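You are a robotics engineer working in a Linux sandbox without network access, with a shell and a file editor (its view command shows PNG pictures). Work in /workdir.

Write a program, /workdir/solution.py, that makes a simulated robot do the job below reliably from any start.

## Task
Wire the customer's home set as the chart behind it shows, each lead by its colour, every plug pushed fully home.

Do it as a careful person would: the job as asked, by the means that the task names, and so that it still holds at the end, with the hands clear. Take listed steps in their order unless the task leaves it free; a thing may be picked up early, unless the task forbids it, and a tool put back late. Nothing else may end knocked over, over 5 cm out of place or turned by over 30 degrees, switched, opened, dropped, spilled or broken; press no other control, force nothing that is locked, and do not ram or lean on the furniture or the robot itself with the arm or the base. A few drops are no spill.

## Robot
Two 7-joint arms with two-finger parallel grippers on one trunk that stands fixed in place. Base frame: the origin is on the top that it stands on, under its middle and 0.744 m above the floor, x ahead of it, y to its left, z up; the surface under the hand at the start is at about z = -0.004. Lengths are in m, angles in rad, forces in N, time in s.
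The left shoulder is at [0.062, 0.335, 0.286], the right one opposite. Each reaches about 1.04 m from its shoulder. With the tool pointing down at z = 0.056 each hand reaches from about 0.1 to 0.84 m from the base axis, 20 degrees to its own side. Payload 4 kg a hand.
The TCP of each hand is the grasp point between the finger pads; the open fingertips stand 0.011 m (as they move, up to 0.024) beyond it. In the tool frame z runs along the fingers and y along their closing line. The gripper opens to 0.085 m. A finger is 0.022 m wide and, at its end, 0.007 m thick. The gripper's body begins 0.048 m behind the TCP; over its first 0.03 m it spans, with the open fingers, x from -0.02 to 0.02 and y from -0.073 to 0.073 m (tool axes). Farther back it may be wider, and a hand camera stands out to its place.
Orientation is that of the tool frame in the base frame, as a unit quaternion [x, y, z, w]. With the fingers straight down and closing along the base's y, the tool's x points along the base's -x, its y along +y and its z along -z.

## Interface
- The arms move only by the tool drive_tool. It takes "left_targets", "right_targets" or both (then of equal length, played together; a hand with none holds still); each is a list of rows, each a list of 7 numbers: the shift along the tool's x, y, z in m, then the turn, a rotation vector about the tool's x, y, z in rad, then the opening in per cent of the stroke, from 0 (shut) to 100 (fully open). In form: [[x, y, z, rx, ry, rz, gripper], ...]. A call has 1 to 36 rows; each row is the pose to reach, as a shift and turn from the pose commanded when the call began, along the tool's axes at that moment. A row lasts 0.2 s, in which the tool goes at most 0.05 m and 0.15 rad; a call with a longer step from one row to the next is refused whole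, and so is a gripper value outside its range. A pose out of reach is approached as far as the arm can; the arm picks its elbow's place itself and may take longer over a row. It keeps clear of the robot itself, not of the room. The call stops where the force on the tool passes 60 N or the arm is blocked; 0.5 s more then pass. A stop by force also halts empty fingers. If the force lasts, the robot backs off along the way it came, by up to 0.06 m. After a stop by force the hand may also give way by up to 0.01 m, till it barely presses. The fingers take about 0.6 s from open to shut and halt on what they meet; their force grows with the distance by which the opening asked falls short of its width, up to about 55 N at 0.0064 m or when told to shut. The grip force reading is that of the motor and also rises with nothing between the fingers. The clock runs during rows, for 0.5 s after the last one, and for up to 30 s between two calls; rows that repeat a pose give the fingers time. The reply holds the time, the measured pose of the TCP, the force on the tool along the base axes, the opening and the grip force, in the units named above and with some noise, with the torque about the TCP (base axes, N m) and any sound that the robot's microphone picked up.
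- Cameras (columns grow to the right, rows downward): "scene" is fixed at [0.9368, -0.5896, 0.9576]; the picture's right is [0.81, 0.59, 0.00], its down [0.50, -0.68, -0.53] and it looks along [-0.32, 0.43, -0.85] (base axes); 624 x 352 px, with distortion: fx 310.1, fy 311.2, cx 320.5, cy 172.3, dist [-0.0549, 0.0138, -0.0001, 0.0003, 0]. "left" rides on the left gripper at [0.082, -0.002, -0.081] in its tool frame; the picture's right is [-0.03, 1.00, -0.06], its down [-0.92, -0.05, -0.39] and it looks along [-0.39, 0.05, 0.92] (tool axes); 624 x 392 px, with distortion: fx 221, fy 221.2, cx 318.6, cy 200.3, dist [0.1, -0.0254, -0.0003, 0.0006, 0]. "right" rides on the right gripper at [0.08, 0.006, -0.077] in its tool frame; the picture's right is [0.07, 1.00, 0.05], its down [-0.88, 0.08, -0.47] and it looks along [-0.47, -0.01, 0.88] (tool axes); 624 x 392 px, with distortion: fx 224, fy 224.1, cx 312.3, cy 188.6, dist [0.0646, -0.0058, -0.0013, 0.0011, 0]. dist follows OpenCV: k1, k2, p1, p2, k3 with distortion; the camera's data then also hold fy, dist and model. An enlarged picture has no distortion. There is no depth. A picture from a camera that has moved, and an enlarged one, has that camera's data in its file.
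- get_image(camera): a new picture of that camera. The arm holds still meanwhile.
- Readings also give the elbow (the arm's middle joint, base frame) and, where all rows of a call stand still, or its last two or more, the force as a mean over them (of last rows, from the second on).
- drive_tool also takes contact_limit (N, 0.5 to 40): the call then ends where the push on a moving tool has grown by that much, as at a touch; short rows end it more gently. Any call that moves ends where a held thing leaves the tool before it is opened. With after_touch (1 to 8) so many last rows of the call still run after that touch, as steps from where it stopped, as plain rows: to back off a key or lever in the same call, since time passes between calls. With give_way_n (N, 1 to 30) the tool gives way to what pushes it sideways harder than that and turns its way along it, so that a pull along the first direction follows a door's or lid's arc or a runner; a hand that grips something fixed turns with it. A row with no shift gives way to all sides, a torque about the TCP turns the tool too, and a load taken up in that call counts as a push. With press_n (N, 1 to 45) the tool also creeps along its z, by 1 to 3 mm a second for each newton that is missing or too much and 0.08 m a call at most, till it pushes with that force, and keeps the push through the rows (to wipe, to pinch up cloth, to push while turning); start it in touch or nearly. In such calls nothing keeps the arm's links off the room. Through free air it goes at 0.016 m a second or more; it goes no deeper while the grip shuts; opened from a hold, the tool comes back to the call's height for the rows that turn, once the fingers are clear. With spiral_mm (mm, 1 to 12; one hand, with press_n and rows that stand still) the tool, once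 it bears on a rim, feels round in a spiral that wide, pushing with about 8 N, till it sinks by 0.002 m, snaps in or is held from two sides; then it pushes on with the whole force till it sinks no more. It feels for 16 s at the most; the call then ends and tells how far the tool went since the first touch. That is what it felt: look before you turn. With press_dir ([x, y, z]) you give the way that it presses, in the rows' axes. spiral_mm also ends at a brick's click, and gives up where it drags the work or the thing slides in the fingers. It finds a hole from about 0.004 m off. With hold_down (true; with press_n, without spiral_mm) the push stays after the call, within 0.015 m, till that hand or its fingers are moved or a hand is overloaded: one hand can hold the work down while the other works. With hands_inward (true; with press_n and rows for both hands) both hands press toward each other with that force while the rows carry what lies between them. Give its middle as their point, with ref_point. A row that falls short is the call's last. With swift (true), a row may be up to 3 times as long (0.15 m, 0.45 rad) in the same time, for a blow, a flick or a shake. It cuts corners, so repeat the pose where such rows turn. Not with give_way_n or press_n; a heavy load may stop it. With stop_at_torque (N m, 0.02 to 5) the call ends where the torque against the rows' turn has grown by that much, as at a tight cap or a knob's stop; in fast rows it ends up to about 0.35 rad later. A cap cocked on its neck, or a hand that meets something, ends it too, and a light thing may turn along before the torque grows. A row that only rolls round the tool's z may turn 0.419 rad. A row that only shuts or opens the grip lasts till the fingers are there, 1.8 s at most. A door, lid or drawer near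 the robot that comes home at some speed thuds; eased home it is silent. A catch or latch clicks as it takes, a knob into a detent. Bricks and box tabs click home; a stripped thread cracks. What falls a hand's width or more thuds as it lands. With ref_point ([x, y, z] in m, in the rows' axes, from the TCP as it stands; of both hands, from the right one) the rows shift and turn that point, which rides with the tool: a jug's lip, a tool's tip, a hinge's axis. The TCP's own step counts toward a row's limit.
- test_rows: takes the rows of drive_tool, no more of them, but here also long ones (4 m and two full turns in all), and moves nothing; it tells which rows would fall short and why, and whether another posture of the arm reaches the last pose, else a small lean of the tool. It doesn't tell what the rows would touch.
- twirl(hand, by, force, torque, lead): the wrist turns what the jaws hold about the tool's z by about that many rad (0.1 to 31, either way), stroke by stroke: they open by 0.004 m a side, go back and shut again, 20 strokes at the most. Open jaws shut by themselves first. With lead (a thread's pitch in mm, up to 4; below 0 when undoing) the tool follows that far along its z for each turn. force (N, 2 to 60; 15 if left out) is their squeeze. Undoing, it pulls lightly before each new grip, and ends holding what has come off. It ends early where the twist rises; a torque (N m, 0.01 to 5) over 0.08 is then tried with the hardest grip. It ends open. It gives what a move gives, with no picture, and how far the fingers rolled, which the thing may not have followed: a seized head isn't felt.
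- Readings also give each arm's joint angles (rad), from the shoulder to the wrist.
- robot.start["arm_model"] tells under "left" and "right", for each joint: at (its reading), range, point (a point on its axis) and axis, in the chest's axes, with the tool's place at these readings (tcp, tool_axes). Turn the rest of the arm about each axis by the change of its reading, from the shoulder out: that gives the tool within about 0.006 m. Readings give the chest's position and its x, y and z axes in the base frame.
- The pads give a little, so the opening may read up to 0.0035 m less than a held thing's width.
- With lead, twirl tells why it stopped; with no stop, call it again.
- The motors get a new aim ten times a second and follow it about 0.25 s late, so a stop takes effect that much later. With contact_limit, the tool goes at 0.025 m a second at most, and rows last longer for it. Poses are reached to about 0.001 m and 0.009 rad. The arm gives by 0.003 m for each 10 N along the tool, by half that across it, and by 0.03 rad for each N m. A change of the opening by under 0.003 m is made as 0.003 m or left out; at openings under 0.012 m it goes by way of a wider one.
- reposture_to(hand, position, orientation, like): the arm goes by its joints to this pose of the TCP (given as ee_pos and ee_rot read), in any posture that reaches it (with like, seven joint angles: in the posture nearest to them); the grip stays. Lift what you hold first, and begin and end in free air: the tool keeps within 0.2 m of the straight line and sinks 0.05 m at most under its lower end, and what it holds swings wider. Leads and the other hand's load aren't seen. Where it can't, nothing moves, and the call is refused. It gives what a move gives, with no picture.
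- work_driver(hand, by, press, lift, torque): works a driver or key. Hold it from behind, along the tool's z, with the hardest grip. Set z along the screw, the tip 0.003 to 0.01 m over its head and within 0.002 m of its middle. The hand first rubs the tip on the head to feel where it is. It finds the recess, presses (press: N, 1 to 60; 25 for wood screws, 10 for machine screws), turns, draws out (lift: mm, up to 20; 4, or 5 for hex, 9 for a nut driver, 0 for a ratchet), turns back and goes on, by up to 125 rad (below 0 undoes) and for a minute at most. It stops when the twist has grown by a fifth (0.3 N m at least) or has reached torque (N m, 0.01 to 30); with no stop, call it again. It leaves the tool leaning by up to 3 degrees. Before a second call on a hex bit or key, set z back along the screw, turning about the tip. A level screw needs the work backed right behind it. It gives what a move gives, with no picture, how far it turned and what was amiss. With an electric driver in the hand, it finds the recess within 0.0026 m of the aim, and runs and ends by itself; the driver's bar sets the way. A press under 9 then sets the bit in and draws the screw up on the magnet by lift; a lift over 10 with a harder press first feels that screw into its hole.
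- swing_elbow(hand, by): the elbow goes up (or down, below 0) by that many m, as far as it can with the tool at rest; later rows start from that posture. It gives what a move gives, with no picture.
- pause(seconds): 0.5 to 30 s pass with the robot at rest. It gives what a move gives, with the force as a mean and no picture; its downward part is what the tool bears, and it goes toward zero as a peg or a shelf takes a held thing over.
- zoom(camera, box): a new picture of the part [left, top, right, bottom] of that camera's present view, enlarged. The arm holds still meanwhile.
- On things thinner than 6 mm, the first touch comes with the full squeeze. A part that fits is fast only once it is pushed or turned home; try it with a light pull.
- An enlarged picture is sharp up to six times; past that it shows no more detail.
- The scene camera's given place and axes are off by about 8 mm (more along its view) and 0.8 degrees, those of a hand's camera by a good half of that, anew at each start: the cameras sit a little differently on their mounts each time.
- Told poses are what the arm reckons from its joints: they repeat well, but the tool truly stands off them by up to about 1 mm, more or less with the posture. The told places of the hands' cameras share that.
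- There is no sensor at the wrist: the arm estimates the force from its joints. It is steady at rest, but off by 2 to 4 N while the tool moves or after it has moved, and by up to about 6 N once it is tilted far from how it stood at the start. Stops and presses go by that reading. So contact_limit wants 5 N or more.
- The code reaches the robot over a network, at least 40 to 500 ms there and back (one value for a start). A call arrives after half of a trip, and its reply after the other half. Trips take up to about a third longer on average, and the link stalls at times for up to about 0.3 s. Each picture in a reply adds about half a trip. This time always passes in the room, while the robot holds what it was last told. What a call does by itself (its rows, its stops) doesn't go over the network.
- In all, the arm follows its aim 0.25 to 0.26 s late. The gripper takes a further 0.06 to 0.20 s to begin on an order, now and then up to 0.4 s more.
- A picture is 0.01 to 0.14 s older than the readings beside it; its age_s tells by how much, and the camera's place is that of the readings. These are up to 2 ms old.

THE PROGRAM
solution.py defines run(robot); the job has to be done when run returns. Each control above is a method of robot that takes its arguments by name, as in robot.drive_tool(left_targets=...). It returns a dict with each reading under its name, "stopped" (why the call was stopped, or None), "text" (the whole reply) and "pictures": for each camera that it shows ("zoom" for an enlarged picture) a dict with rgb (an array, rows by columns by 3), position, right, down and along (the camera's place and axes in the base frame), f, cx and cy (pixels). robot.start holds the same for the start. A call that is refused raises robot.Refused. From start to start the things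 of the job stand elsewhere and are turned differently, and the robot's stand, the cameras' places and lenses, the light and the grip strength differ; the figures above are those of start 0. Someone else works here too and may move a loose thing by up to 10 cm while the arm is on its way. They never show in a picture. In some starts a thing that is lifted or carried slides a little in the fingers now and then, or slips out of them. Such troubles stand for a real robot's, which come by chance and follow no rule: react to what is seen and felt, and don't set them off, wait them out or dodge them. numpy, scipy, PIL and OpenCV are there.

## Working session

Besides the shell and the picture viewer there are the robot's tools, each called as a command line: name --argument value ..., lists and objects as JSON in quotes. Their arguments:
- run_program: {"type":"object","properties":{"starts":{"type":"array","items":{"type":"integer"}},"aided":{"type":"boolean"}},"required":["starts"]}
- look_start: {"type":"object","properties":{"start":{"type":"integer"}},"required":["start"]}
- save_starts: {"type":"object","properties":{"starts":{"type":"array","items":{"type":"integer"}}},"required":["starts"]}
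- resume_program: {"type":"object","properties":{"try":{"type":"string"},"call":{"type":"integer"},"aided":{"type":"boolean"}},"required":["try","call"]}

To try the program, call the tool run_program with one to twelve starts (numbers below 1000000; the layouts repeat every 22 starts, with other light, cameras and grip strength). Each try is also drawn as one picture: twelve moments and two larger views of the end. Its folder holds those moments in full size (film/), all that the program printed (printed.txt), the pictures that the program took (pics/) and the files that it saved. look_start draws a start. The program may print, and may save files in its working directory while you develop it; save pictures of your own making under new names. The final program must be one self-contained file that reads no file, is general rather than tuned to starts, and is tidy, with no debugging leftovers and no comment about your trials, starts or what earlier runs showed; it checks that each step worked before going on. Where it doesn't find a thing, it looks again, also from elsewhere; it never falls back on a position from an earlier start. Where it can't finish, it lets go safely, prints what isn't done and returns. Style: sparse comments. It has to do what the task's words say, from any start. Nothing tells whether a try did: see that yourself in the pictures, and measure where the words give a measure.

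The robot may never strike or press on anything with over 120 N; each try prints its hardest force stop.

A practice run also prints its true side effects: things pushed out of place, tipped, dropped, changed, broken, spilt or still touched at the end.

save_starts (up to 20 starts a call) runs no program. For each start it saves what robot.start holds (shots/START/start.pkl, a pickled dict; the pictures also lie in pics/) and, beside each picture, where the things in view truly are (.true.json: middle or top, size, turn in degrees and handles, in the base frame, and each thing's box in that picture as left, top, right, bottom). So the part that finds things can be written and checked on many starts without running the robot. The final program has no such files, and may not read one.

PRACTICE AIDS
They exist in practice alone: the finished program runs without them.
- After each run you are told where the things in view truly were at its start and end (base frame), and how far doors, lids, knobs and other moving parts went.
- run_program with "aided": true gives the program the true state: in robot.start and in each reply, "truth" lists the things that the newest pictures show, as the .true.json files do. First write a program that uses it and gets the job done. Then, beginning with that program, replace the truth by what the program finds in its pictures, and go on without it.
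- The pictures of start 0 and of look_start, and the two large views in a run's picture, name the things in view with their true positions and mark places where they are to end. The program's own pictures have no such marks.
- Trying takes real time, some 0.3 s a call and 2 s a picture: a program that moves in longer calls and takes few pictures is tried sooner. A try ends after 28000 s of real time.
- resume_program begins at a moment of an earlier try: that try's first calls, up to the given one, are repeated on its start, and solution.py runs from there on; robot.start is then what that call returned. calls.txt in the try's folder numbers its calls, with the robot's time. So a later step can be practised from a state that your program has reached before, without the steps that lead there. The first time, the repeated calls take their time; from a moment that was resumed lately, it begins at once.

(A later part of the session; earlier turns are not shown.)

```bash
cd /workdir && sed -n 258,312p src/i_job.py
```

```text
        return socket, self.arms[np.argmax(worth)], place, plugging

    def plan_grasp(self, arm, plug, spot, views, socket=None):
        """The best grasp within reach near a spot; a square one only if it can go on to the socket."""
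        others = [other for other in [*self.loose.values(), *self.bench.plugged()]
                  if np.linalg.norm(other.middle - plug.middle) > (0.01 if other.score else 0.03)]
        relief = Relief(self.bench, spot, plug, views, others)
        note("inspected", plug=plug, others=others, table=self.bench.table, spot=spot)
        doubt = self.doubt(plug) + self.tries[plug.colour] // 4
        sites = [*cable_sites(relief, spot), *(plug_sites(plug) if np.allclose(spot, plug.tail) else ())]
        grasps = list(possible_grasps(plug, sites, relief, lambda: self.chance.uniform(0, 0.8 * min(doubt, 3))))
        grasps = ([g for g in grasps if g.square and socket]
                  + [replace(g, square=False, cost=g.cost + 1.5 / (1 + doubt)) for g in grasps])
        grasps.sort(key=lambda grasp: grasp.cost)
        for first in range(0, len(grasps), 80):
            batch = grasps[first:first + 80]
            slack = arm.slack([grasp.pose for grasp in batch])
            for i in np.argsort([grasp.cost for grasp in batch] - 50 * slack.clip(0, 0.005)):
                grasp = batch[i]
                if (slack[i] > 0 and self.bench.clears([grasp.pose], grasp.opening)[0]
                        and arm.spans(grasp.pose, shifted(grasp.pose, HOVER * UP))
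                        and (not grasp.square or self.can_insert(arm, [grasp], socket)[0])):
                    return grasp
        raise OutOfReach("the fingers cannot get at it")

    def plan_haul(self, plug):
        """An arm and a grasp on the nearest free stretch of the cable of a plug that cannot be taken itself."""
        run = [spot for spot in self.floor.cable(plug) if spot[2] > 0.03]
        if not run:
            raise Trouble("its cable was not found")
        stand_ins = [self.bench.lying(plug.colour, point, heading) for point, heading, _ in run]
        reach = np.array([self.handiness(arm, stand_ins, None) for arm in self.arms])
        costs = [distance for *_, distance in run] + 0.4 * self.floor.crowding(stand_ins)
        costs += np.interp(reach.max(0), (0, 1, 2), (2, 0.12, 0))
        costs += self.chance.uniform(0, 0.05 * self.doubt(plug), len(run))
        best = np.argmin(costs)
        arm, spot = self.arms[np.argmax(reach[:, best])], run[best][0]
        note("haul", spot=spot, distance=run[best][2])
        return arm, self.plan_grasp(arm, plug, spot, self.close_views(arm, spot))

    def resting_pose(self, arm, grasp, socket, place):
        """The hand's pose for laying a plug down near a place, free and handy for plugging in."""
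        bench, plug, agenda = self.bench, grasp.plug, self.agenda
        number, tip = bench.sockets.index(socket), grasp.tip
        along, trail = bench.local(tip)[1], np.linalg.norm((plug.middle - tip)[:2])
        hauling = trail > 0.065
        lanes = np.arange(min(along, place.imag) - 0.09, max(along, place.imag) + 0.1, 0.012)
        spots = grid(bench.point(0, 0), bench.normal, np.arange(0.04, 0.17, 0.015), bench.along, lanes).reshape(-1, 3)
        rolls = (-0.85, 0.85) if plug.on_side and grasp.width > 2 * CABLE else (0,)
        poses, goals, costs = [], [], []
        for share, tilt, roll in itertools.product((0, 0.5, 0.9), (0.1, 0.22, 0.4), rolls):
            heading = np.clip(grasp.pose[5] + share * wrap(bench.heading - plug.heading), -WIDEST_TURN, WIDEST_TURN)
            axes = turn(roll * level(heading)) @ axes_of(hand_pose(np.zeros(3), heading, tilt, bench.heading))
            held = replace(grasp, pose=pose_of(np.zeros(3), axes))
            laid = grasp.plug_at(held.pose)
```

```bash
cd /workdir && cat src/g_grasp.py src/h_plan.py
```

```text
# Grasps

CABLE = 0.004
WIDEST_TURN = 2.1


def trace_cable(points, start):
    """Thins the points seen of a cable; gives each its heading and its distance along the cable from start."""
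    flat = points[:, :2] @ [1, 1j]
    near = np.abs(np.unique(np.round(flat / 0.007))[:, None] * 0.007 - flat) < 0.009
    weights = near / near.sum(1, keepdims=True)
    offsets = flat - (weights @ flat)[:, None]
    moment = (weights * offsets ** 2).sum(1)
    slim = np.abs(moment) > np.maximum(0.65 * (weights * np.abs(offsets) ** 2).sum(1), 0.003 ** 2)
    nodes = np.r_[start[:2] @ [1, 1j], weights @ flat]
    gaps = np.abs(nodes[:, None] - nodes)
    distances = dijkstra(gaps + 8 * np.maximum(gaps - 0.014, 0), indices=0)[1:]
    return list(zip((weights @ points)[slim], np.angle(moment[slim]) / 2, distances[slim]))


class Floor:
    """A map of where each lead lies on the table."""

    PIXEL = 0.001

    def __init__(self, bench, views):
        self.bench = bench
        self.plan = grid(bench.point(0, -0.2, CABLE / 2), bench.normal, np.arange(0, 0.3, self.PIXEL),
                         bench.along, np.arange(0, bench.length + 0.4, self.PIXEL))
        seen = np.array([view.sample(self.plan, colour_maps(view, bench)[colour])
                         for view in views for colour in COLOURS]).reshape(len(views), -1, *self.plan.shape[:2])
        apart = np.array([np.linalg.norm(self.plan - view.eye, axis=2) for view in views])[:, None] + np.isnan(seen)
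        nearest = np.take_along_axis(seen, apart.argmin(0)[None], 0)[0]
        self.shown = dict(zip(COLOURS, (nearest > 0.5) & bench.holds(self.plan)))

    def cable(self, plug):
        return trace_cable(self.plan[self.shown[plug.colour]], plug.tail)

    def prune(self, plugs):
        """Keeps only what hangs together with one of these plugs."""
        for colour, shown in self.shown.items():
            shown = ndimage.binary_opening(shown, np.ones((2, 2)))
            labels, _ = ndimage.label(ndimage.maximum_filter(shown, 13))
            ends = [labels[np.linalg.norm((self.plan - plug.tail)[..., :2], axis=2) < 0.025]
                    for plug in plugs if plug.colour == colour]
            long = np.bincount(labels[shown], minlength=labels.max() + 1) > 300
            self.shown[colour] = shown & (np.isin(labels, np.concatenate([[], *ends])) | long[labels] & (colour in HUES))

    def flank(self, colour, side, along):
        """How far along the row a lead reaches on the side of a plug that lies at `along`."""
        out, places, _ = self.bench.local(self.plan[self.shown[colour]])
        beyond = side * (places[(out > 0.02) & (out < 0.21)] - along)
        return along + side * beyond.max(initial=0.01)

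    def layering(self):
        """Which leads are seen to cross over which, and which touch."""
        shown = np.array([self.shown[colour] for colour in COLOURS])

        def lines(*reaches):
            return np.array([np.all([np.roll(shown, np.round(side * reach * level(angle)[:2]).astype(int), (1, 2))
                                     for reach in reaches for side in (-1, 1)], 0)
                             for angle in np.arange(18) * np.pi / 18])

        broken = (lines(4, 7, 10) | lines(9, 12, 15)) & ~shown
        askew = sum(np.roll(broken, k, 0) for k in range(3, 16)) > 0
        above = np.einsum("kaij,kbij->abij", lines(0, 4, 8, 11), askew).sum((2, 3))
        near = np.float32(ndimage.maximum_filter(shown, (1, 5, 5))).reshape(len(COLOURS), -1)
        return above > np.maximum(above.T, 2), near @ near.T > 0

    def crowding(self, plugs):
        """The share of the fingers' room around each of these like plugs that other leads take."""
        taken = sum(self.shown[colour] for colour in COLOURS if colour != plugs[0].colour)
        room = grid(0, np.eye(3)[0], np.linspace(-0.01, 0.042, 20), np.eye(3)[1], np.linspace(-0.024, 0.024, 19))
        out, along, _ = self.bench.local(np.array([plug.place(room) for plug in plugs]))
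        cells = np.array([out, along + 0.2]) / self.PIXEL
        return ndimage.map_coordinates(taken, cells, order=0, cval=1).mean((1, 2))


class Relief:
    """How high the leads lie around a spot on a plug's cable, the plug itself left out."""

    PIXEL = 0.0005

    def __init__(self, bench, spot, plug, views, others):
        span = np.arange(-0.09, 0.09, self.PIXEL)
        plan = grid(np.r_[spot[:2], bench.table], np.eye(3)[1], span, np.eye(3)[0], span)
        self.corner, self.table = plan[0, 0, :2], bench.table
        levels, unknown, seen = np.arange(CABLE / 2, 0.036, CABLE), 63, []
        for view in views:
            maps = colour_maps(view, bench)
            code = np.uint8(sum(~(maps[colour] < 0.5) << bit for bit, colour in enumerate(COLOURS)))
            code[bench.local(view.ground(bench.table))[0] < 0.003] = 0
            code[plug.mask(view, 0.001)] = unknown
            seen.append([cv2.remap(code, np.float32(view.project(plan + z * UP)), None,
                                   cv2.INTER_NEAREST, borderValue=unknown) for z in levels])
        agreed = np.bitwise_and.reduce(seen) * ((np.array(seen) != unknown).sum(0) > 1)
        support = ndimage.gaussian_filter(np.float32(agreed > 0), (0, 8, 8))
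        agreed *= support >= ndimage.maximum_filter1d(support, 7, 0)
        tops = np.float32(levels + CABLE / 2)[:, None, None]
        self.heights = ndimage.grey_opening((tops * (agreed > 0)).max(0), 3)
        own = agreed >> COLOURS.index(plug.colour) & 1
        self.foreign = ndimage.grey_opening((tops * (agreed > 0) * (1 - own)).max(0), 5)
        own = (tops * own).max(0)[::2, ::2]
        self.cable = trace_cable((plan[::2, ::2] + (own[..., None] - CABLE / 2) * UP)[own > 0], spot)
        for other in others:
            for part in map(other.place, other.kind.parts()):
                hull = cv2.convexHull(np.int32(np.round((part[:, :2] - self.corner) / self.PIXEL)))
                cover = cv2.fillConvexPoly(np.zeros_like(self.heights), hull, part[:, 2].max() - bench.table)
                self.heights, self.foreign = np.maximum([self.heights, self.foreign], cover)
        self.padded = ndimage.grey_dilation(self.heights, 5)

    def at(self, layer, points):
        cells = np.round((points[..., :2] - self.corner) / self.PIXEL).astype(int).clip(0, len(layer) - 1)
        return layer[cells[..., 1], cells[..., 0]] + self.table

    def bycatch(self, point, heading, half):
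        """How surely fingers that far to each side of a point would take another lead along."""
        gap = grid(point, level(heading), np.arange(-0.014, 0.012, 0.001),
                   level(heading + np.pi / 2), np.arange(-half, half, 0.001))
        beside, above = self.at(self.foreign, gap) > point[2] - 0.004, self.at(self.heights, gap) > point[2] + 0.016
        return min(beside.sum() / 40, 1) + min(above.sum() / 40, 1)


@dataclass
class Grasp:
    pose: np.ndarray
    plug: Plug
    width: float
    opening: float
    square: bool  # square on the body's rear, as plugging in needs it
    cost: float = 0.0

    @property
    def tip(self):
        return self.pose[:3] + finger_reach(self.width) * axes_of(self.pose)[:, 2]

    def hand_for(self, goal):
        swing = goal.axes @ self.plug.axes.T
        point = goal.state[:3] + swing @ (self.pose[:3] - self.plug.state[:3])
        return pose_of(point, swing @ axes_of(self.pose))

    def plug_at(self, pose):
        swing = axes_of(pose) @ axes_of(self.pose).T
        point = pose[:3] + swing @ (self.plug.state[:3] - self.pose[:3])
        angles = Rotation.from_matrix(swing @ self.plug.axes).as_euler("ZYX")
        return Plug(self.plug.colour, np.r_[point, angles, self.plug.state[6]])


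def plug_sites(plug):
    """Where the fingers could close: point, heading, the two lines they would press on, square, cost."""
    def flanks(start, end, width, height):
        width, height = (height, width) if plug.on_side else (width, height)
        shoulder = 0 if plug.kind.socket == "round" else height / 2 - 0.0025
        return upright.place(grid(shoulder * UP, np.eye(3)[1], width * np.array([-0.5, 0.5]),
                                  np.eye(3)[0], np.arange(start + 0.001, end, 0.002)))

    upright = plug.turned(plug.state[4], wrap(4 * plug.state[5]) / 4)
    body, nose = flanks(0, *plug.kind.body), flanks(-plug.kind.nose[0], 0, *plug.kind.nose[1:])
    level_enough = not plug.on_side and abs(plug.state[4]) < 0.3
    for behind, cost in ((0.018, 0), (0.021, 0.03), (0.015, 0.05), (0.024, 0.2), (0.028, 0.4),
                         (0.011, 0.1), (0.004, 0.2), (-0.004, 0.5), (0.032, 0.6), (-0.013, 1.5)):
        for askew in (0, -0.3, 0.3, -0.6, 0.6, -0.9, 0.9):
            yield (plug.place([behind, 0, 0]), plug.heading + askew, body if behind > -0.01 else nose,
                   level_enough and not askew and 0.014 < behind < 0.03, cost + abs(askew))


def cable_sites(relief, spot):
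    for point, heading, distance in relief.cable:
        if 0.004 < distance < 0.06 and point[2] < spot[2] + 0.009:
            flanks = grid(point + 0.0015 * UP, level(heading + np.pi / 2), CABLE * np.array([-0.5, 0.5]),
                          level(heading), np.arange(-0.018, 0.018, 0.0005))
            for askew in (0, -0.45, 0.45, -0.8, 0.8):
                yield point, heading + askew, flanks, False, 0.5 + 5 * distance + abs(askew)


def fingertips(gap):
    """Points on the underside of the open fingers, from the middle between their tips."""
    ys = np.r_[np.linspace(-0.0015, 0.007, 7), 0.01, 0.014, 0.017] + gap / 2
    zs = np.r_[np.zeros(7), -0.008, -0.012, -0.027]
    return np.array([(x, side * y, z) for x in np.linspace(-0.011, 0.011, 13)
                     for y, z in zip(ys, zs) for side in (-1, 1)])


def possible_grasps(plug, sites, relief, whim):
    """Grasps from above, each as deep as what lies around allows."""
    pitch, roll = np.reshape(np.meshgrid((-0.2, -0.1, 0, 0.08, 0.15, 0.21, 0.26, 0.35, 0.45, 0.55, 0.68),
                                         (0, -0.13, 0.13, -0.27, 0.27)), (2, -1))
    solid = plug.place(np.vstack([np.linspace(part, part[::-1] * [1, 0, 0] + part * [0, 1, 1], 8).reshape(-1, 3)
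                                  for part in plug.kind.parts()]))
    for point, heading, flanks, square, cost in sites:
        if abs(wrap(heading)) > WIDEST_TURN:
            heading, square = heading + np.pi, False
        tools = Rotation.from_euler("ZXY", np.c_[0 * roll + heading, roll, -pitch]).as_matrix() * [1, -1, -1]
        width = np.linalg.norm(flanks[0, 0] - flanks[1, 0])
        near = (np.vstack([solid, *flanks]) - point) @ turn(heading * UP)
        half = np.abs(near[(np.abs(near[:, :2]) < (0.0125, 0.03)).all(1), 1]).max(initial=width / 2)
        cost += whim()
        for play, risk in ((0.003, 0), (0.0016, 0.15)):
            risk += 1.5 * relief.bycatch(point, heading, half + play)
            tips = fingertips(2 * (half + play)) @ tools.swapaxes(1, 2)
            drop = np.minimum(point[2] + tips[..., 2].min(1) - relief.table - 0.0004, 0.0055)
            ends = point - (drop / tools[:, 2, 2])[:, None] * tools[:, :, 2]
            tips += ends[:, None]
            lift, safe_lift = (np.maximum(relief.at(layer, tips) - tips[..., 2], 0).max(1)
                               for layer in (relief.heights, relief.padded))
            lift = np.where(safe_lift < 0.005, safe_lift, lift)
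            ends[:, 2] += lift
            on_pad = (flanks - ends[:, None, None]) @ tools[:, None]
            between = np.abs(on_pad[..., 0]) < 0.0105
            bite = np.sort(-on_pad[..., 2] * between)[..., -3].min(1)
            depth, covered = drop - lift, between[:, 0].sum(1)
            costs = cost + risk + 30 * lift + 0.6 * np.minimum((safe_lift - lift) / 0.006, 1)
            costs += np.clip(1 - bite / 0.004, 0, 1) + 1.5 * np.abs(roll) + 0.6 * np.abs(pitch - 0.06)
            points = ends - finger_reach(width) * tools[:, :, 2]
            for i in np.flatnonzero(bite > 0.001):
                firm = square and not roll[i] and abs(pitch[i]) < 0.4 and depth[i] > (0.002 if covered[i] > 5 else 0.004)
                yield Grasp(pose_of(points[i], tools[i]), plug, width, 2 * (half + play), firm, costs[i])


# The order of the moves. A place is a complex number: distance from the devices + i * distance along the row.

HALF_LEAD, HANDY = 0.195, 0.065
AWKWARD, READY, PLUGGED = range(3)
TANGLE, BEAM = 8, 700

# covers[a, b] tells that lead a lies on lead b. Each field has a first axis that counts layouts.
Layouts = collections.namedtuple("Layouts", "places states covers")


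def hindrance(end, mate, plugged, place):
    """How much the lead from an end to its mate bars the fingers from a plug at a place."""
    angles = np.linspace(-0.14, 1.82, 15, dtype=np.float32)
    half, offset = (np.complex64(z)[:, None] for z in ((mate - end) / 2, end - place))
    bulge = 0.9 * np.sqrt(np.maximum(HALF_LEAD ** 2 - np.abs(half) ** 2, 0.002))
    apart = np.abs(offset + half * (1 - np.cos(angles)) + bulge * np.sin(angles))
    tall = np.where(plugged[:, None], over(0.6, angles, 0.3), over(0.2, angles, 0.3))
    return ((2 + 6 * tall) * over(0.018 + 0.01 * tall, apart, 0.024)).max(1)


class Agenda:
    """Orders the moves so that no lead gets twisted, taut, wound round another or laid on a loose plug."""

    def __init__(self, bench, floor, covers, plugs, ready):
        sockets, numbers = bench.sockets, np.arange(len(bench.sockets))
        self.homes = np.array([bench.place(bench.seated(s).middle) for s in sockets])
        places = np.array([bench.place(plugs.get(s, bench.seated(s)).middle) for s in sockets])
        states = np.array([READY if s in ready else AWKWARD if s in plugs else PLUGGED for s in sockets])
        self.now = Layouts(places[None], states[None], covers[None])
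        self.leads = np.array([COLOURS.index(s.colour) for s in sockets])
        self.mates = ((self.leads == self.leads[:, None]) & (numbers != numbers[:, None])).argmax(1)
        self.sides = np.sign(numbers - self.mates)
        self.flanks = np.array([floor.flank(s.colour, *where) for s, *where in zip(sockets, self.sides, places.imag)])
        self.middle = -bench.origin[1] / bench.along[1]
        self.lanes = np.arange(-0.1, bench.length + 0.1, 0.02)

    def one_arm(self, a, b):
        return (np.minimum(a, b) > self.middle - OVERLAP) | (np.maximum(a, b) < self.middle + OVERLAP)

    @staticmethod
    def between(places, starts, goals):
        """Which of the places lie between a start and its goal, along the row."""
        return (places - goals[:, None]).imag * (places - np.reshape(starts, (-1, 1))).imag < 0

    def harm(self, before, i, goals, plugging):
        """What taking plug i to each of these places costs."""
        mate, lead = self.mates[i], self.leads[i]
        places, states = (np.where(self.mates == mate, new[:, None], old)
                          for new, old in zip((goals, PLUGGED * plugging), before))
        loose, above = states < PLUGGED, before.covers[:, self.leads, lead]
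        span = goals - places[:, mate]
        costs = TANGLE * over(0.025, span.imag * self.sides[i], 0.04) + 30 * np.maximum(np.abs(span) - 0.24, 0)
        costs += 4 * np.maximum(np.abs(span.imag) - 0.13, 0) * loose[:, [i, mate]].sum(1)
        costs += 1.5 * np.abs(goals - before.places[:, i]) * (above & loose).sum(1)
        costs += (self.between(before.places, before.places[:, i], goals) * (TANGLE * above + 0.2 * ~loose)).sum(1)
        for j in np.flatnonzero(self.leads != lead):
            near = np.abs((places[:, j] - goals).imag) < 0.16
            for a, b in ((i, j), (j, i)):
                rows = np.flatnonzero(near & loose[:, b])
                costs[rows] += hindrance(places[rows, a], places[rows, self.mates[a]], ~loose[rows, a], places[rows, b])
        return costs

    def moves(self, layouts, i):
        """Each move of plug i: the layout that it starts from, its cost, and the layout that it leaves."""
        here, home, lead = layouts.places[:, i, None].imag, self.homes[i].imag, self.leads[i]
        staging = np.abs(self.lanes - (here + home) / 2) < np.abs(here - home) / 2 + 0.09
        staging &= self.one_arm(self.lanes, here) & (layouts.states[:, i, None] < PLUGGED)
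        rows, choice = np.nonzero(np.c_[layouts.states[:, i] == READY, staging])
        goals, plugging = np.r_[self.homes[i], HANDY + 1j * self.lanes][choice], choice == 0
        places, states, covers = after = Layouts(*(field[rows] for field in layouts))
        waiting = np.interp(layouts.places.real, (0.1, 0.16, 0.2), (0, 0.1, 0.8)).sum(1)
        costs = 1 + waiting[rows] + self.harm(after, i, goals, plugging)
        flanks = np.where(places == self.now.places, self.flanks, places.imag + 0.02 * self.sides)
        inside = (flanks - goals[:, None].imag) * self.sides > -0.01
        covered = inside & inside[:, self.mates] & ~covers[:, self.leads, lead] | self.between(places, places[:, i], goals)
        covers[:, lead, self.leads] |= (covered | covered[:, self.mates]) & (self.leads != lead)
        places[:, i], states[:, i] = goals, np.where(plugging, PLUGGED, self.one_arm(goals.imag, home))
        return rows, costs, *after

    def outlook(self, places, states, covers):
        """A guess at what finishing from each layout costs."""
        costs = (1.1 * (PLUGGED - states) + 6 * np.abs((places - self.homes).imag)).sum(1)
        for i, j in itertools.combinations(range(len(self.homes)), 2):
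            up, down = covers[:, self.leads[i], self.leads[j]], covers[:, self.leads[j], self.leads[i]]
            stuck = (up | (states[:, j] == PLUGGED)) & (down | (states[:, i] == PLUGGED))
            costs += (places[:, i].imag > places[:, j].imag) * (0.2 + TANGLE * stuck)
        return costs

    def first_move(self, reluctance):
        """Beam search to the end of the job; returns a socket's number, a place, and whether to plug in."""
        layouts, spent, plans, best = self.now, np.zeros(1), [[]], (np.inf, None)
        while len(spent) and len(plans[0]) < 40:
            found = [self.moves(layouts, i) for i in range(len(self.homes))]
            rows, costs, places, states, covers = map(np.concatenate, zip(*found))
            moved = np.repeat(np.arange(len(found)), [len(move[0]) for move in found])

            def move(k):
                return moved[k], places[k, moved[k]], states[k, moved[k]] == PLUGGED

            spent = spent[rows] + costs + (0 if plans[0] else [reluctance(*move(k)) for k in range(len(rows))])
            order = np.argsort(spent + self.outlook(places, states, covers))[:20 * BEAM]
            lanes = places[order].imag
            kinds = np.c_[states[order], lanes.argsort(1), np.searchsorted(self.homes.imag, lanes)]
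            kept = order[np.sort(np.unique(kinds @ np.sqrt(np.pi + np.arange(kinds.shape[1])), return_index=True)[1])[:BEAM]]
            to_do = (PLUGGED - states[kept]).sum(1)
            for k in kept[to_do == 0]:
                best = min(best, (spent[k], plans[rows[k]] + [move(k)]), key=lambda option: option[0])
            kept = kept[(to_do > 0) & (spent[kept] + to_do < best[0])]
            layouts, spent = Layouts(places[kept], states[kept], covers[kept]), spent[kept]
            plans = [plans[rows[k]] + [move(k)] for k in kept]
        self.cost, self.plan = best  # dev
        return (best[1] or plans[0])[0]
```

```bash
cd /workdir && cat src/a_base.py src/f_plug.py
```

```text
"""Wires the home set: reads the chart, finds the sockets, and plugs in each lead by its colour."""
import collections
import contextlib
import functools
import itertools
from dataclasses import dataclass, replace

import cv2
import numpy as np
from scipy import ndimage
from scipy.optimize import least_squares, linear_sum_assignment
from scipy.sparse.csgraph import dijkstra
from scipy.spatial.transform import Rotation

UP = np.array([0.0, 0.0, 1.0])
COLOURS = ("black", "green", "blue", "red", "yellow", "white")


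class Trouble(Exception):
    """A step did not work."""


class OutOfReach(Trouble):
    """An arm cannot get to a pose."""


# Geometry. A pose is [x, y, z, lean about x, lean about y, heading]; at zero the fingers point
# down and the hand's camera is on the far side.

def unit(v):
    return v / np.maximum(np.linalg.norm(v, axis=-1, keepdims=True), 1e-12)


def turn(vector):
    return Rotation.from_rotvec(vector).as_matrix()


def level(heading):
    return np.array([np.cos(heading), np.sin(heading), 0.0])


def wrap(angle):
    return (angle + np.pi) % (2 * np.pi) - np.pi


def axes_of(pose):
    return turn(pose[..., 3:] * (1 - UP)) @ turn(pose[..., 3:] * UP) @ np.diag([1.0, -1.0, -1.0])


def pose_of(point, axes):
    lean = unit(np.cross(axes[:, 2], UP)) * np.arccos(np.clip(-axes[2, 2], -1, 1))
    ahead = turn(lean).T @ axes[:, 0]
    return np.r_[point, lean[:2], np.arctan2(ahead[1], ahead[0])]


def hand_pose(point, heading, tilt=0.0, towards=None):
    towards = heading if towards is None else towards
    return np.r_[point, tilt * np.sin(towards), -tilt * np.cos(towards), wrap(heading)]


def shifted(pose, shift):
    return pose + np.r_[shift, 0, 0, 0]


def steps(poses, pace=1.0):
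    path = []
    for a, b in zip(poses, poses[1:]):
        size = max(np.linalg.norm((b - a)[:3]) / 0.035, np.linalg.norm((b - a)[3:]) / 0.12)
        path.extend(np.linspace(a, b, int(size / pace) + 2)[1:])
    return path


def grid(origin, row_axis, rows, column_axis, columns):
    return origin + rows[:, None, None] * row_axis + columns[None, :, None] * column_axis


def on_level(eye, point, z):
    """Where the ray from an eye through a point meets a level plane."""
    return eye + (point - eye) * (z - eye[2]) / (point - eye)[2]


def peak(values):
    """Index of the greatest value, refined by a parabola."""
    i = int(np.clip(np.argmax(values), 1, len(values) - 2))
    a, b, c = values[i - 1:i + 2]
    return i + np.clip((a - c) / min(2 * (a - 2 * b + c), -1e-9), -1, 1)


def finger_reach(opening):
    """How far the fingertips stand beyond the TCP; they swing on a parallel linkage."""
    return np.sqrt(0.0575 ** 2 - (opening / 2 - 0.0057) ** 2) - 0.0332


def finger_parts(opening):
    """The corners of each finger's pad, the pad's backing and the linkage, in the tool's axes."""
    sections = [(11, [(0, 0), (7, 0), (7, -37.5), (0, -37.5)]),
                (7.5, [(7, -6), (14, -12), (20, -42), (7, -42)]),
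                (14, [(1, -40), (8, -37), (31, -44), (48, -75), (1, -75)]),
                (20, [(0, -43), (5, -38), (14, -40), (16, -50), (0, -50)])]
    parts = [np.array([(x, y, z) for x in (-half, half) for y, z in outline]) / 1000
             + [0, opening / 2, finger_reach(opening)] for half, outline in sections]
    parts[3] = np.vstack([parts[3], [(x, y, -0.07) for x in (-0.02, 0.02) for y in (0.005, 0.03)]])
    return parts + [part * [1, -1, 1] for part in parts]


@functools.cache
def hand_points(opening):
    """Points along the edges of the fingers and of the hand with its camera."""
    palm = list(itertools.product((-0.04, 0.11), (-0.06, 0.06), (-0.07, -0.2)))
    return np.vstack([np.linspace(a, b, 13) for part in finger_parts(opening) + [palm]
                      for a, b in itertools.combinations(part, 2) if a[0] == b[0]])


# Plugs. A plug's origin is the middle of its body's front; its x runs back towards the cable.

@dataclass(frozen=True)
class Kind:
    socket: str
    body: tuple
    nose: tuple
    boot: float = 0.009

    @functools.cache
    def parts(self):
        """Point clouds whose hulls are the body, the boot and the nose."""
        ring = np.array([(0, np.cos(a), np.sin(a)) for a in (np.arange(16) + 0.5) * np.pi / 8])

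        def section(x, width, height, rounding):
            if self.socket == "round":
                width, rounding = height, height / 2
            return [x, 0, 0] + ring * rounding + np.sign(ring) * ([0, width / 2, height / 2] - np.r_[rounding])

        (length, width, height), (reach, *nose) = self.body, self.nose
        cut = 0.0003 if self.socket == "round" else 0.0008
        body = [section(x, width - less, height - less, 0.0012)
                for x, less in ((0, 2 * cut), (cut, 0), (length - cut, 0), (length, 2 * cut))]
        boot = [section(length + x, d, d, d / 2) for x, d in ((0, 0.0088), (self.boot, 0.0057))]
        tip = [section(x, nose[0], nose[1] - less, 0.0002)
               for x, less in ((0, 0), (0.002 - reach, 0), (-reach, 0.003))]
        return np.vstack(body), np.vstack(boot), np.vstack(tip)


NETWORK = Kind("square", (0.027, 0.0146, 0.0128), (0.0115, 0.0115, 0.008))
KINDS = {"black": Kind("round", (0.027, 0.0115, 0.0115), (0.009, 0.005, 0.005)),
         "white": Kind("flat", (0.027, 0.0202, 0.0116), (0.009, 0.0135, 0.005)),
         "green": NETWORK, "blue": NETWORK, "red": NETWORK, "yellow": NETWORK}


@dataclass(eq=False)
class Plug:
    colour: str
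    state: np.ndarray  # x, y, z, heading, pitch, roll, scale
    score: float = 0.0

    @property
    def kind(self):
        return KINDS[self.colour]

    @property
    def heading(self):
        return wrap(self.state[3])

    @property
    def axes(self):
        return Rotation.from_euler("ZYX", self.state[3:6]).as_matrix()

    @property
    def middle(self):
        return self.place([self.kind.body[0] / 2, 0, 0])

    @property
    def tail(self):
        return self.place([self.kind.body[0] + self.kind.boot, 0, 0])

    @property
    def on_side(self):
        return np.cos(2 * self.state[5]) < 0

    @property
    def lowest(self):
        return self.place(np.vstack(self.kind.parts()))[:, 2].min()

    def place(self, points):
        return self.state[:3] + self.state[6] * np.asarray(points) @ self.axes.T

    def flipped(self):
        return Plug(self.colour, np.r_[self.place([self.kind.body[0], 0, 0]), self.heading + np.pi, 0, 0, 1])

    def turned(self, pitch, roll):
        plug = Plug(self.colour, np.r_[self.state[:4], pitch, roll, 1])
        plug.state[:3] += self.middle - plug.middle
        return plug

    def settle(self, table, eye):
        """Lays a plug that was seen all but on the table right on it."""
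        self.state[5] = wrap(2 * self.state[5]) / 2 * (self.kind.socket != "round")
        self.state[4:6] *= np.abs(self.state[4:6]) > (0.06, 0.1)
        if self.lowest - table < 0.0025:
            ray = self.middle - eye
            self.state[:3] -= ray * (self.lowest - table) / ray[2]

    def mask(self, view, grow=0.0):
        mask = np.zeros(view.rgb.shape[:2], np.uint8)
        for part in self.kind.parts():
            outline = cv2.convexHull(np.int32(np.round(view.project(self.place(part)))))
            cv2.fillConvexPoly(mask, outline, 1)
        pixels = int(grow * view.f / np.linalg.norm(self.middle - view.eye))
        return cv2.dilate(mask, cv2.getStructuringElement(cv2.MORPH_ELLIPSE, (2 * pixels + 1,) * 2)) > 0


def over(values, limit, softness):
    return np.clip((values - limit) / softness + 0.5, 0, 1)


def tint(difference):
    """Lightness, hue in degrees and strength of a difference of log colours."""
    red, green, blue = np.moveaxis(difference, -1, 0)
    a, b = (red - green) / np.sqrt(2), (red + green - 2 * blue) / np.sqrt(6)
    return (red + green + blue) / 3, np.degrees(np.arctan2(b, a)), np.hypot(a, b)


def colour_maps(view, bench):
    """For each lead's colour, how much each pixel shows it, judged against the table nearby."""
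    if view.colours is None:
        height, width = view.rgb.shape[:2]
        ground, hidden = view.ground(bench.table), view.hand_mask()
        depth = (ground - view.eye) @ view.axes[:, 2]
        bare = bench.holds(ground) & ~hidden
        bare = bare if bare.sum() > 500 else ~hidden
        table = np.where(bare[..., None], view.rgb, np.median(view.rgb[bare], 0)).astype(np.uint8)
        shrink = min(31 * np.median(depth) / (0.08 * view.f), 1.0)
        table = cv2.resize(table, None, fx=shrink, fy=shrink, interpolation=cv2.INTER_NEAREST)
        table = cv2.medianBlur(cv2.copyMakeBorder(table, *[15] * 4, cv2.BORDER_REFLECT), 31)
        table = cv2.resize(np.float32(table[15:-15, 15:-15]), (width, height))
        smooth = cv2.GaussianBlur(np.float32(view.rgb), (0, 0), 0.7)
        light, hue, strength = tint(np.log((smooth + 10) / (table + 10)))
        sallow = np.log((smooth + 10) / (table + 10) ** 0.35) @ [1, 1, -2] / np.sqrt(6)
        vivid, warm = strength + 0.25 * np.minimum(light, 0), strength * np.cos(np.radians(hue - 35))

        def band(low, high, least):
            return over(hue, low, 6) * over(high, hue, 6) * over(vivid, least, least / 2)

        maps = {"red": band(-10, 59, 0.34), "green": band(89, 175, 0.13), "blue": band(-150, -80, 0.14),
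                "yellow": band(55, 89, 0.1 - 0.3 * np.clip(light, -0.3, 0)) * over(sallow, 0.128, 0.04)}
        plain = np.clip(1 - sum(maps.values()), 0, 1)
        maps["black"] = plain * over(2 * warm - light, 0.75, 0.3) * over(-light, 0.25, 0.2)
        maps["white"] = plain * over(warm + 0.4 * light, 0.085, 0.06) * over(light, -0.2, 0.2)
        maps["glare"] = plain * over(light, 0.08, 0.06)
        view.colours = {colour: np.float32(np.where(hidden, np.nan, shown)) for colour, shown in maps.items()}
    return view.colours


CELL = 0.0015


def plug_template(kind, heading):
    offsets = CELL * np.mgrid[-24:25, -24:25]
    x = offsets[0] * np.cos(heading) + offsets[1] * np.sin(heading)
    y = np.abs(offsets[1] * np.cos(heading) - offsets[0] * np.sin(heading))
    end, side = kind.body[0] / 2, kind.body[1] / 2
    zones = [(0.8, -end, end, -1, side), (0.2, end, end + 0.016, -1, 0.002),
             (-0.3, end + 0.002, end + 0.014, 0.005, side + 0.004),
             (-0.3, -end - 0.02, -end - 0.001, -1, 0.004), (-0.25, -end, end, side + 0.002, side + 0.007)]
    template = 0
    for weight, x0, x1, y0, y1 in zones:
        zone = over(x, x0, CELL) * over(x1, x, CELL) * over(y, y0, CELL) * over(y1, y, CELL)
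        template = template + weight * zone / zone.sum()
    return np.float32(template)


def guess_plugs(views, bench, colour, plans):
    """Rough poses of the loose plugs of a colour on a stack of level grids, best first."""
    shown = []
    for view in views:
        image = colour_maps(view, bench)[colour].copy()
        for plug in bench.plugged():
            image[plug.mask(view, 0.003)] = 0
        shown.append([view.sample(plan, image) for plan in plans])
    shown = (np.nansum(shown, 0) / np.maximum(np.isfinite(shown).sum(0), len(views) * 0.67).round()) ** len(views)
    shown = np.float32(shown * (bench.local(plans)[0] > -0.003))
    if shown.sum() < 30:
        return []
    headings = np.radians(np.arange(-180, 180, 10))
    templates = [plug_template(KINDS[colour], heading) for heading in headings]
    scores = np.array([[cv2.filter2D(layer, -1, template, borderType=cv2.BORDER_CONSTANT) for layer in shown]
                       for template in templates]) * bench.holds(plans)
    best = scores == ndimage.maximum_filter(scores, (7, 5, 5, 5), mode=("wrap", *3 * ["constant"]))
    guesses = []
    for k, *at in sorted(np.argwhere(best & (scores > 0.5 - 0.08 * len(views))), key=lambda at: -scores[tuple(at)]):
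        guesses.append(bench.lying(colour, plans[tuple(at)], bench.heading + headings[k]))
        guesses[-1].state[2] = plans[tuple(at)][2]
    return guesses


def find_plugs(view, bench, colour):
    """The plugs of a colour that a picture shows lying on the table, best first."""
    plan = grid(bench.point(0, bench.local(view.eye)[1], KINDS[colour].body[2] / 2), bench.normal,
                np.arange(-0.015, 0.31, CELL), bench.along, np.arange(-0.3, 0.3, CELL))
    return distinct([fit_plug(guess, [view], bench, LYING) for guess in guess_plugs([view], bench, colour, plan[None])[:8]])


def locate_plug(rough, views, bench):
    """The exact pose of a plug in close views, at whatever height and on whichever side it rests."""
    span = np.arange(-0.075, 0.075, CELL)
    plans = np.array([grid(rough.middle + rise * UP, bench.normal, span, bench.along, span)
                      for rise in np.arange(0, 0.045, 0.004)])

    def near(plug):
        rise = plug.middle[2] - rough.middle[2]
        return np.linalg.norm((plug.middle - rough.middle)[:2]) < (0.011 if rough.score else 0.05) + 0.6 * rise

    def best(guesses, leeway):
        fits = [fit_plug(guess, views, bench, leeway) for guess in guesses]
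        return max(fits, key=lambda plug: plug.score * (plug.lowest > bench.table - 0.005))

    plug = best([rough, rough.flipped(), *[*filter(near, guess_plugs(views, bench, rough.colour, plans))][:4]], ANYHOW)
    rolls = (0,) if plug.kind.socket == "round" else (0, -0.8, 0.8, np.pi / 2)
    tumbled = best([plug.turned(0, roll) for roll in rolls] + [plug.turned(-0.4, 0), plug.turned(0.4, 0)], TUMBLED)
    return tumbled if tumbled.score > 1.08 * plug.score else plug


def distinct(plugs):
    kept = []
    for plug in sorted(plugs, key=lambda plug: -plug.score):
        if plug.score > LEAST_SCORE and all(np.linalg.norm(plug.middle - other.middle) > 0.0105
                                            for other in kept):
            kept.append(plug)
    return kept


def outline(plug, view):
    """Points on a plug's outline in its own axes, their normals in the picture, and their part."""
    parts = plug.kind.parts()
    pixels = [np.float32(view.project(plug.place(part))) for part in parts]
    rims = [cv2.convexHull(p, returnPoints=False)[:, 0] for p in pixels]
    from_behind = (view.eye - plug.state[:3]) @ plug.axes[:, 0] > -0.01
    spacing = max(0.0009 * view.f / np.linalg.norm(plug.middle - view.eye), 1.0)
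    found = []
    for number, covers in enumerate(([1] if from_behind else [1, 2], [0], [0])):
        loop = np.r_[rims[number], rims[number][0]]
        sides = np.diff(pixels[number][loop], axis=0)
        run = np.r_[0, np.cumsum(np.linalg.norm(sides, axis=1))]
        at = np.arange(0, run[-1], spacing)
        points = np.transpose([np.interp(at, run, c) for c in parts[number][loop].T])
        normals = unit(sides)[np.searchsorted(run, at, "right") - 1, ::-1] * [1, -1]
        seen = np.ones(len(at), bool)
        for other in covers:
            rim = pixels[other][rims[other]]
            outward = unit(np.roll(rim, -1, 0) - rim)[:, ::-1] * [1, -1]
            beyond = view.project(plug.place(points)) @ outward.T - (rim * outward).sum(1)
            seen &= beyond.max(1) > spacing
        found.append((points[seen], normals[seen], np.full(seen.sum(), number)))
    return [np.concatenate(column) for column in zip(*found)]


def edge_evidence(plug, view, bench, offsets):
    """How much the picture looks like the plug's edge at these offsets from its outline."""
    points, normals, part = outline(plug, view)
    pixels = view.project(plug.place(points))
    per_metre = view.f / ((plug.middle - view.eye) @ view.axes[:, 2])
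    lines = np.float32(pixels[:, None] + normals[:, None] * offsets[:, None] * per_metre)
    shown, rgb = (cv2.remap(image, lines, None, cv2.INTER_LINEAR, borderValue=(np.nan,) * 4)
                  for image in (colour_maps(view, bench)[plug.colour], view.unhidden()))

    def step(values, blur):
        sigma = max(blur, 0.8 / per_metre) / (offsets[1] - offsets[0])
        slope = ndimage.gaussian_filter1d(values, sigma, 1, order=1, mode="nearest", truncate=2.5)
        return np.nan_to_num(2.5 * sigma * slope)

    contrast = np.linalg.norm(step(np.sqrt(rgb / 255), 0.00015), axis=2)
    contrast /= contrast + 0.06
    falls = np.clip(-step(shown, 0.0004), -0.3, 1)
    evidence = np.where(part[:, None] < 2, contrast * (0.6 + falls), 0.8 * contrast)
    nudged = [view.project(Plug(plug.colour, plug.state + d).place(points)) for d in 1e-5 * np.eye(7)]
    motion = ((nudged - pixels) * normals).sum(2).T / (1e-5 * per_metre)
    seen = np.isfinite(shown[:, len(offsets) // 2])
    return evidence[seen], motion[seen]


LYING = (0.01, 0.01, 0.0002, 0.3, 0.01, 0.01, 0.02)
ANYHOW = (0.01, 0.01, 0.002, 0.3, 0.08, 0.15, 0.03)
TUMBLED = (0.01, 0.01, 0.005, 0.3, 0.3, 0.5, 0.02)
GUIDED = (0.004, 0.002, 0.0002, 0.03, 0.01, 0.01, 0.005)
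LEAST_SCORE = 0.4


def fit_plug(plug, views, bench, leeway, reach=0.004):
    """Moves a plug's model onto its outline in the pictures, and scores the match."""
    start, plug = plug.state, Plug(plug.colour, plug.state.copy())
    stiffness = np.diag(1 / np.square(leeway))
    for spread in np.geomspace(reach / 2, 0.00025, 6):
        offsets = np.arange(-1, 1.01, 0.04) * (0.001 + 2 * spread)
        evidence, motion = map(np.vstack, zip(*(edge_evidence(plug, v, bench, offsets) for v in views)))
        if len(evidence) < 10:
            return plug
        change = np.zeros(7)
        for _ in range(6):
            near = np.exp(-0.5 * ((offsets - (motion @ change)[:, None]) / spread) ** 2)
            votes = evidence ** 4 * near / (near.sum(1, keepdims=True) + 1e-9)
            total = votes.sum(1) + 1e-12
            weights = total / (total + 0.02) / (0.0006 + spread) ** 2
            pull = motion.T @ (weights * (votes @ offsets) / total) + stiffness @ (start - plug.state)
            change = np.linalg.solve(motion.T * weights @ motion + stiffness, pull)
        plug.state += change
    length, width, _ = plug.kind.body
    inside = plug.place(grid(0, np.eye(3)[0], np.linspace(0.1, 0.9, 12) * length,
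                             np.eye(3)[1], np.linspace(-0.38, 0.38, 6) * width))
    filled, glare = (np.array([view.sample(inside, colour_maps(view, bench)[colour]) for view in views])
                     for colour in (plug.colour, "glare"))
    filled = np.maximum(filled, 0.6 * glare)
    plug.score = (evidence * near).max(1).mean() * np.nansum(filled) / max(np.isfinite(filled).sum(), 36)
    return plug
```

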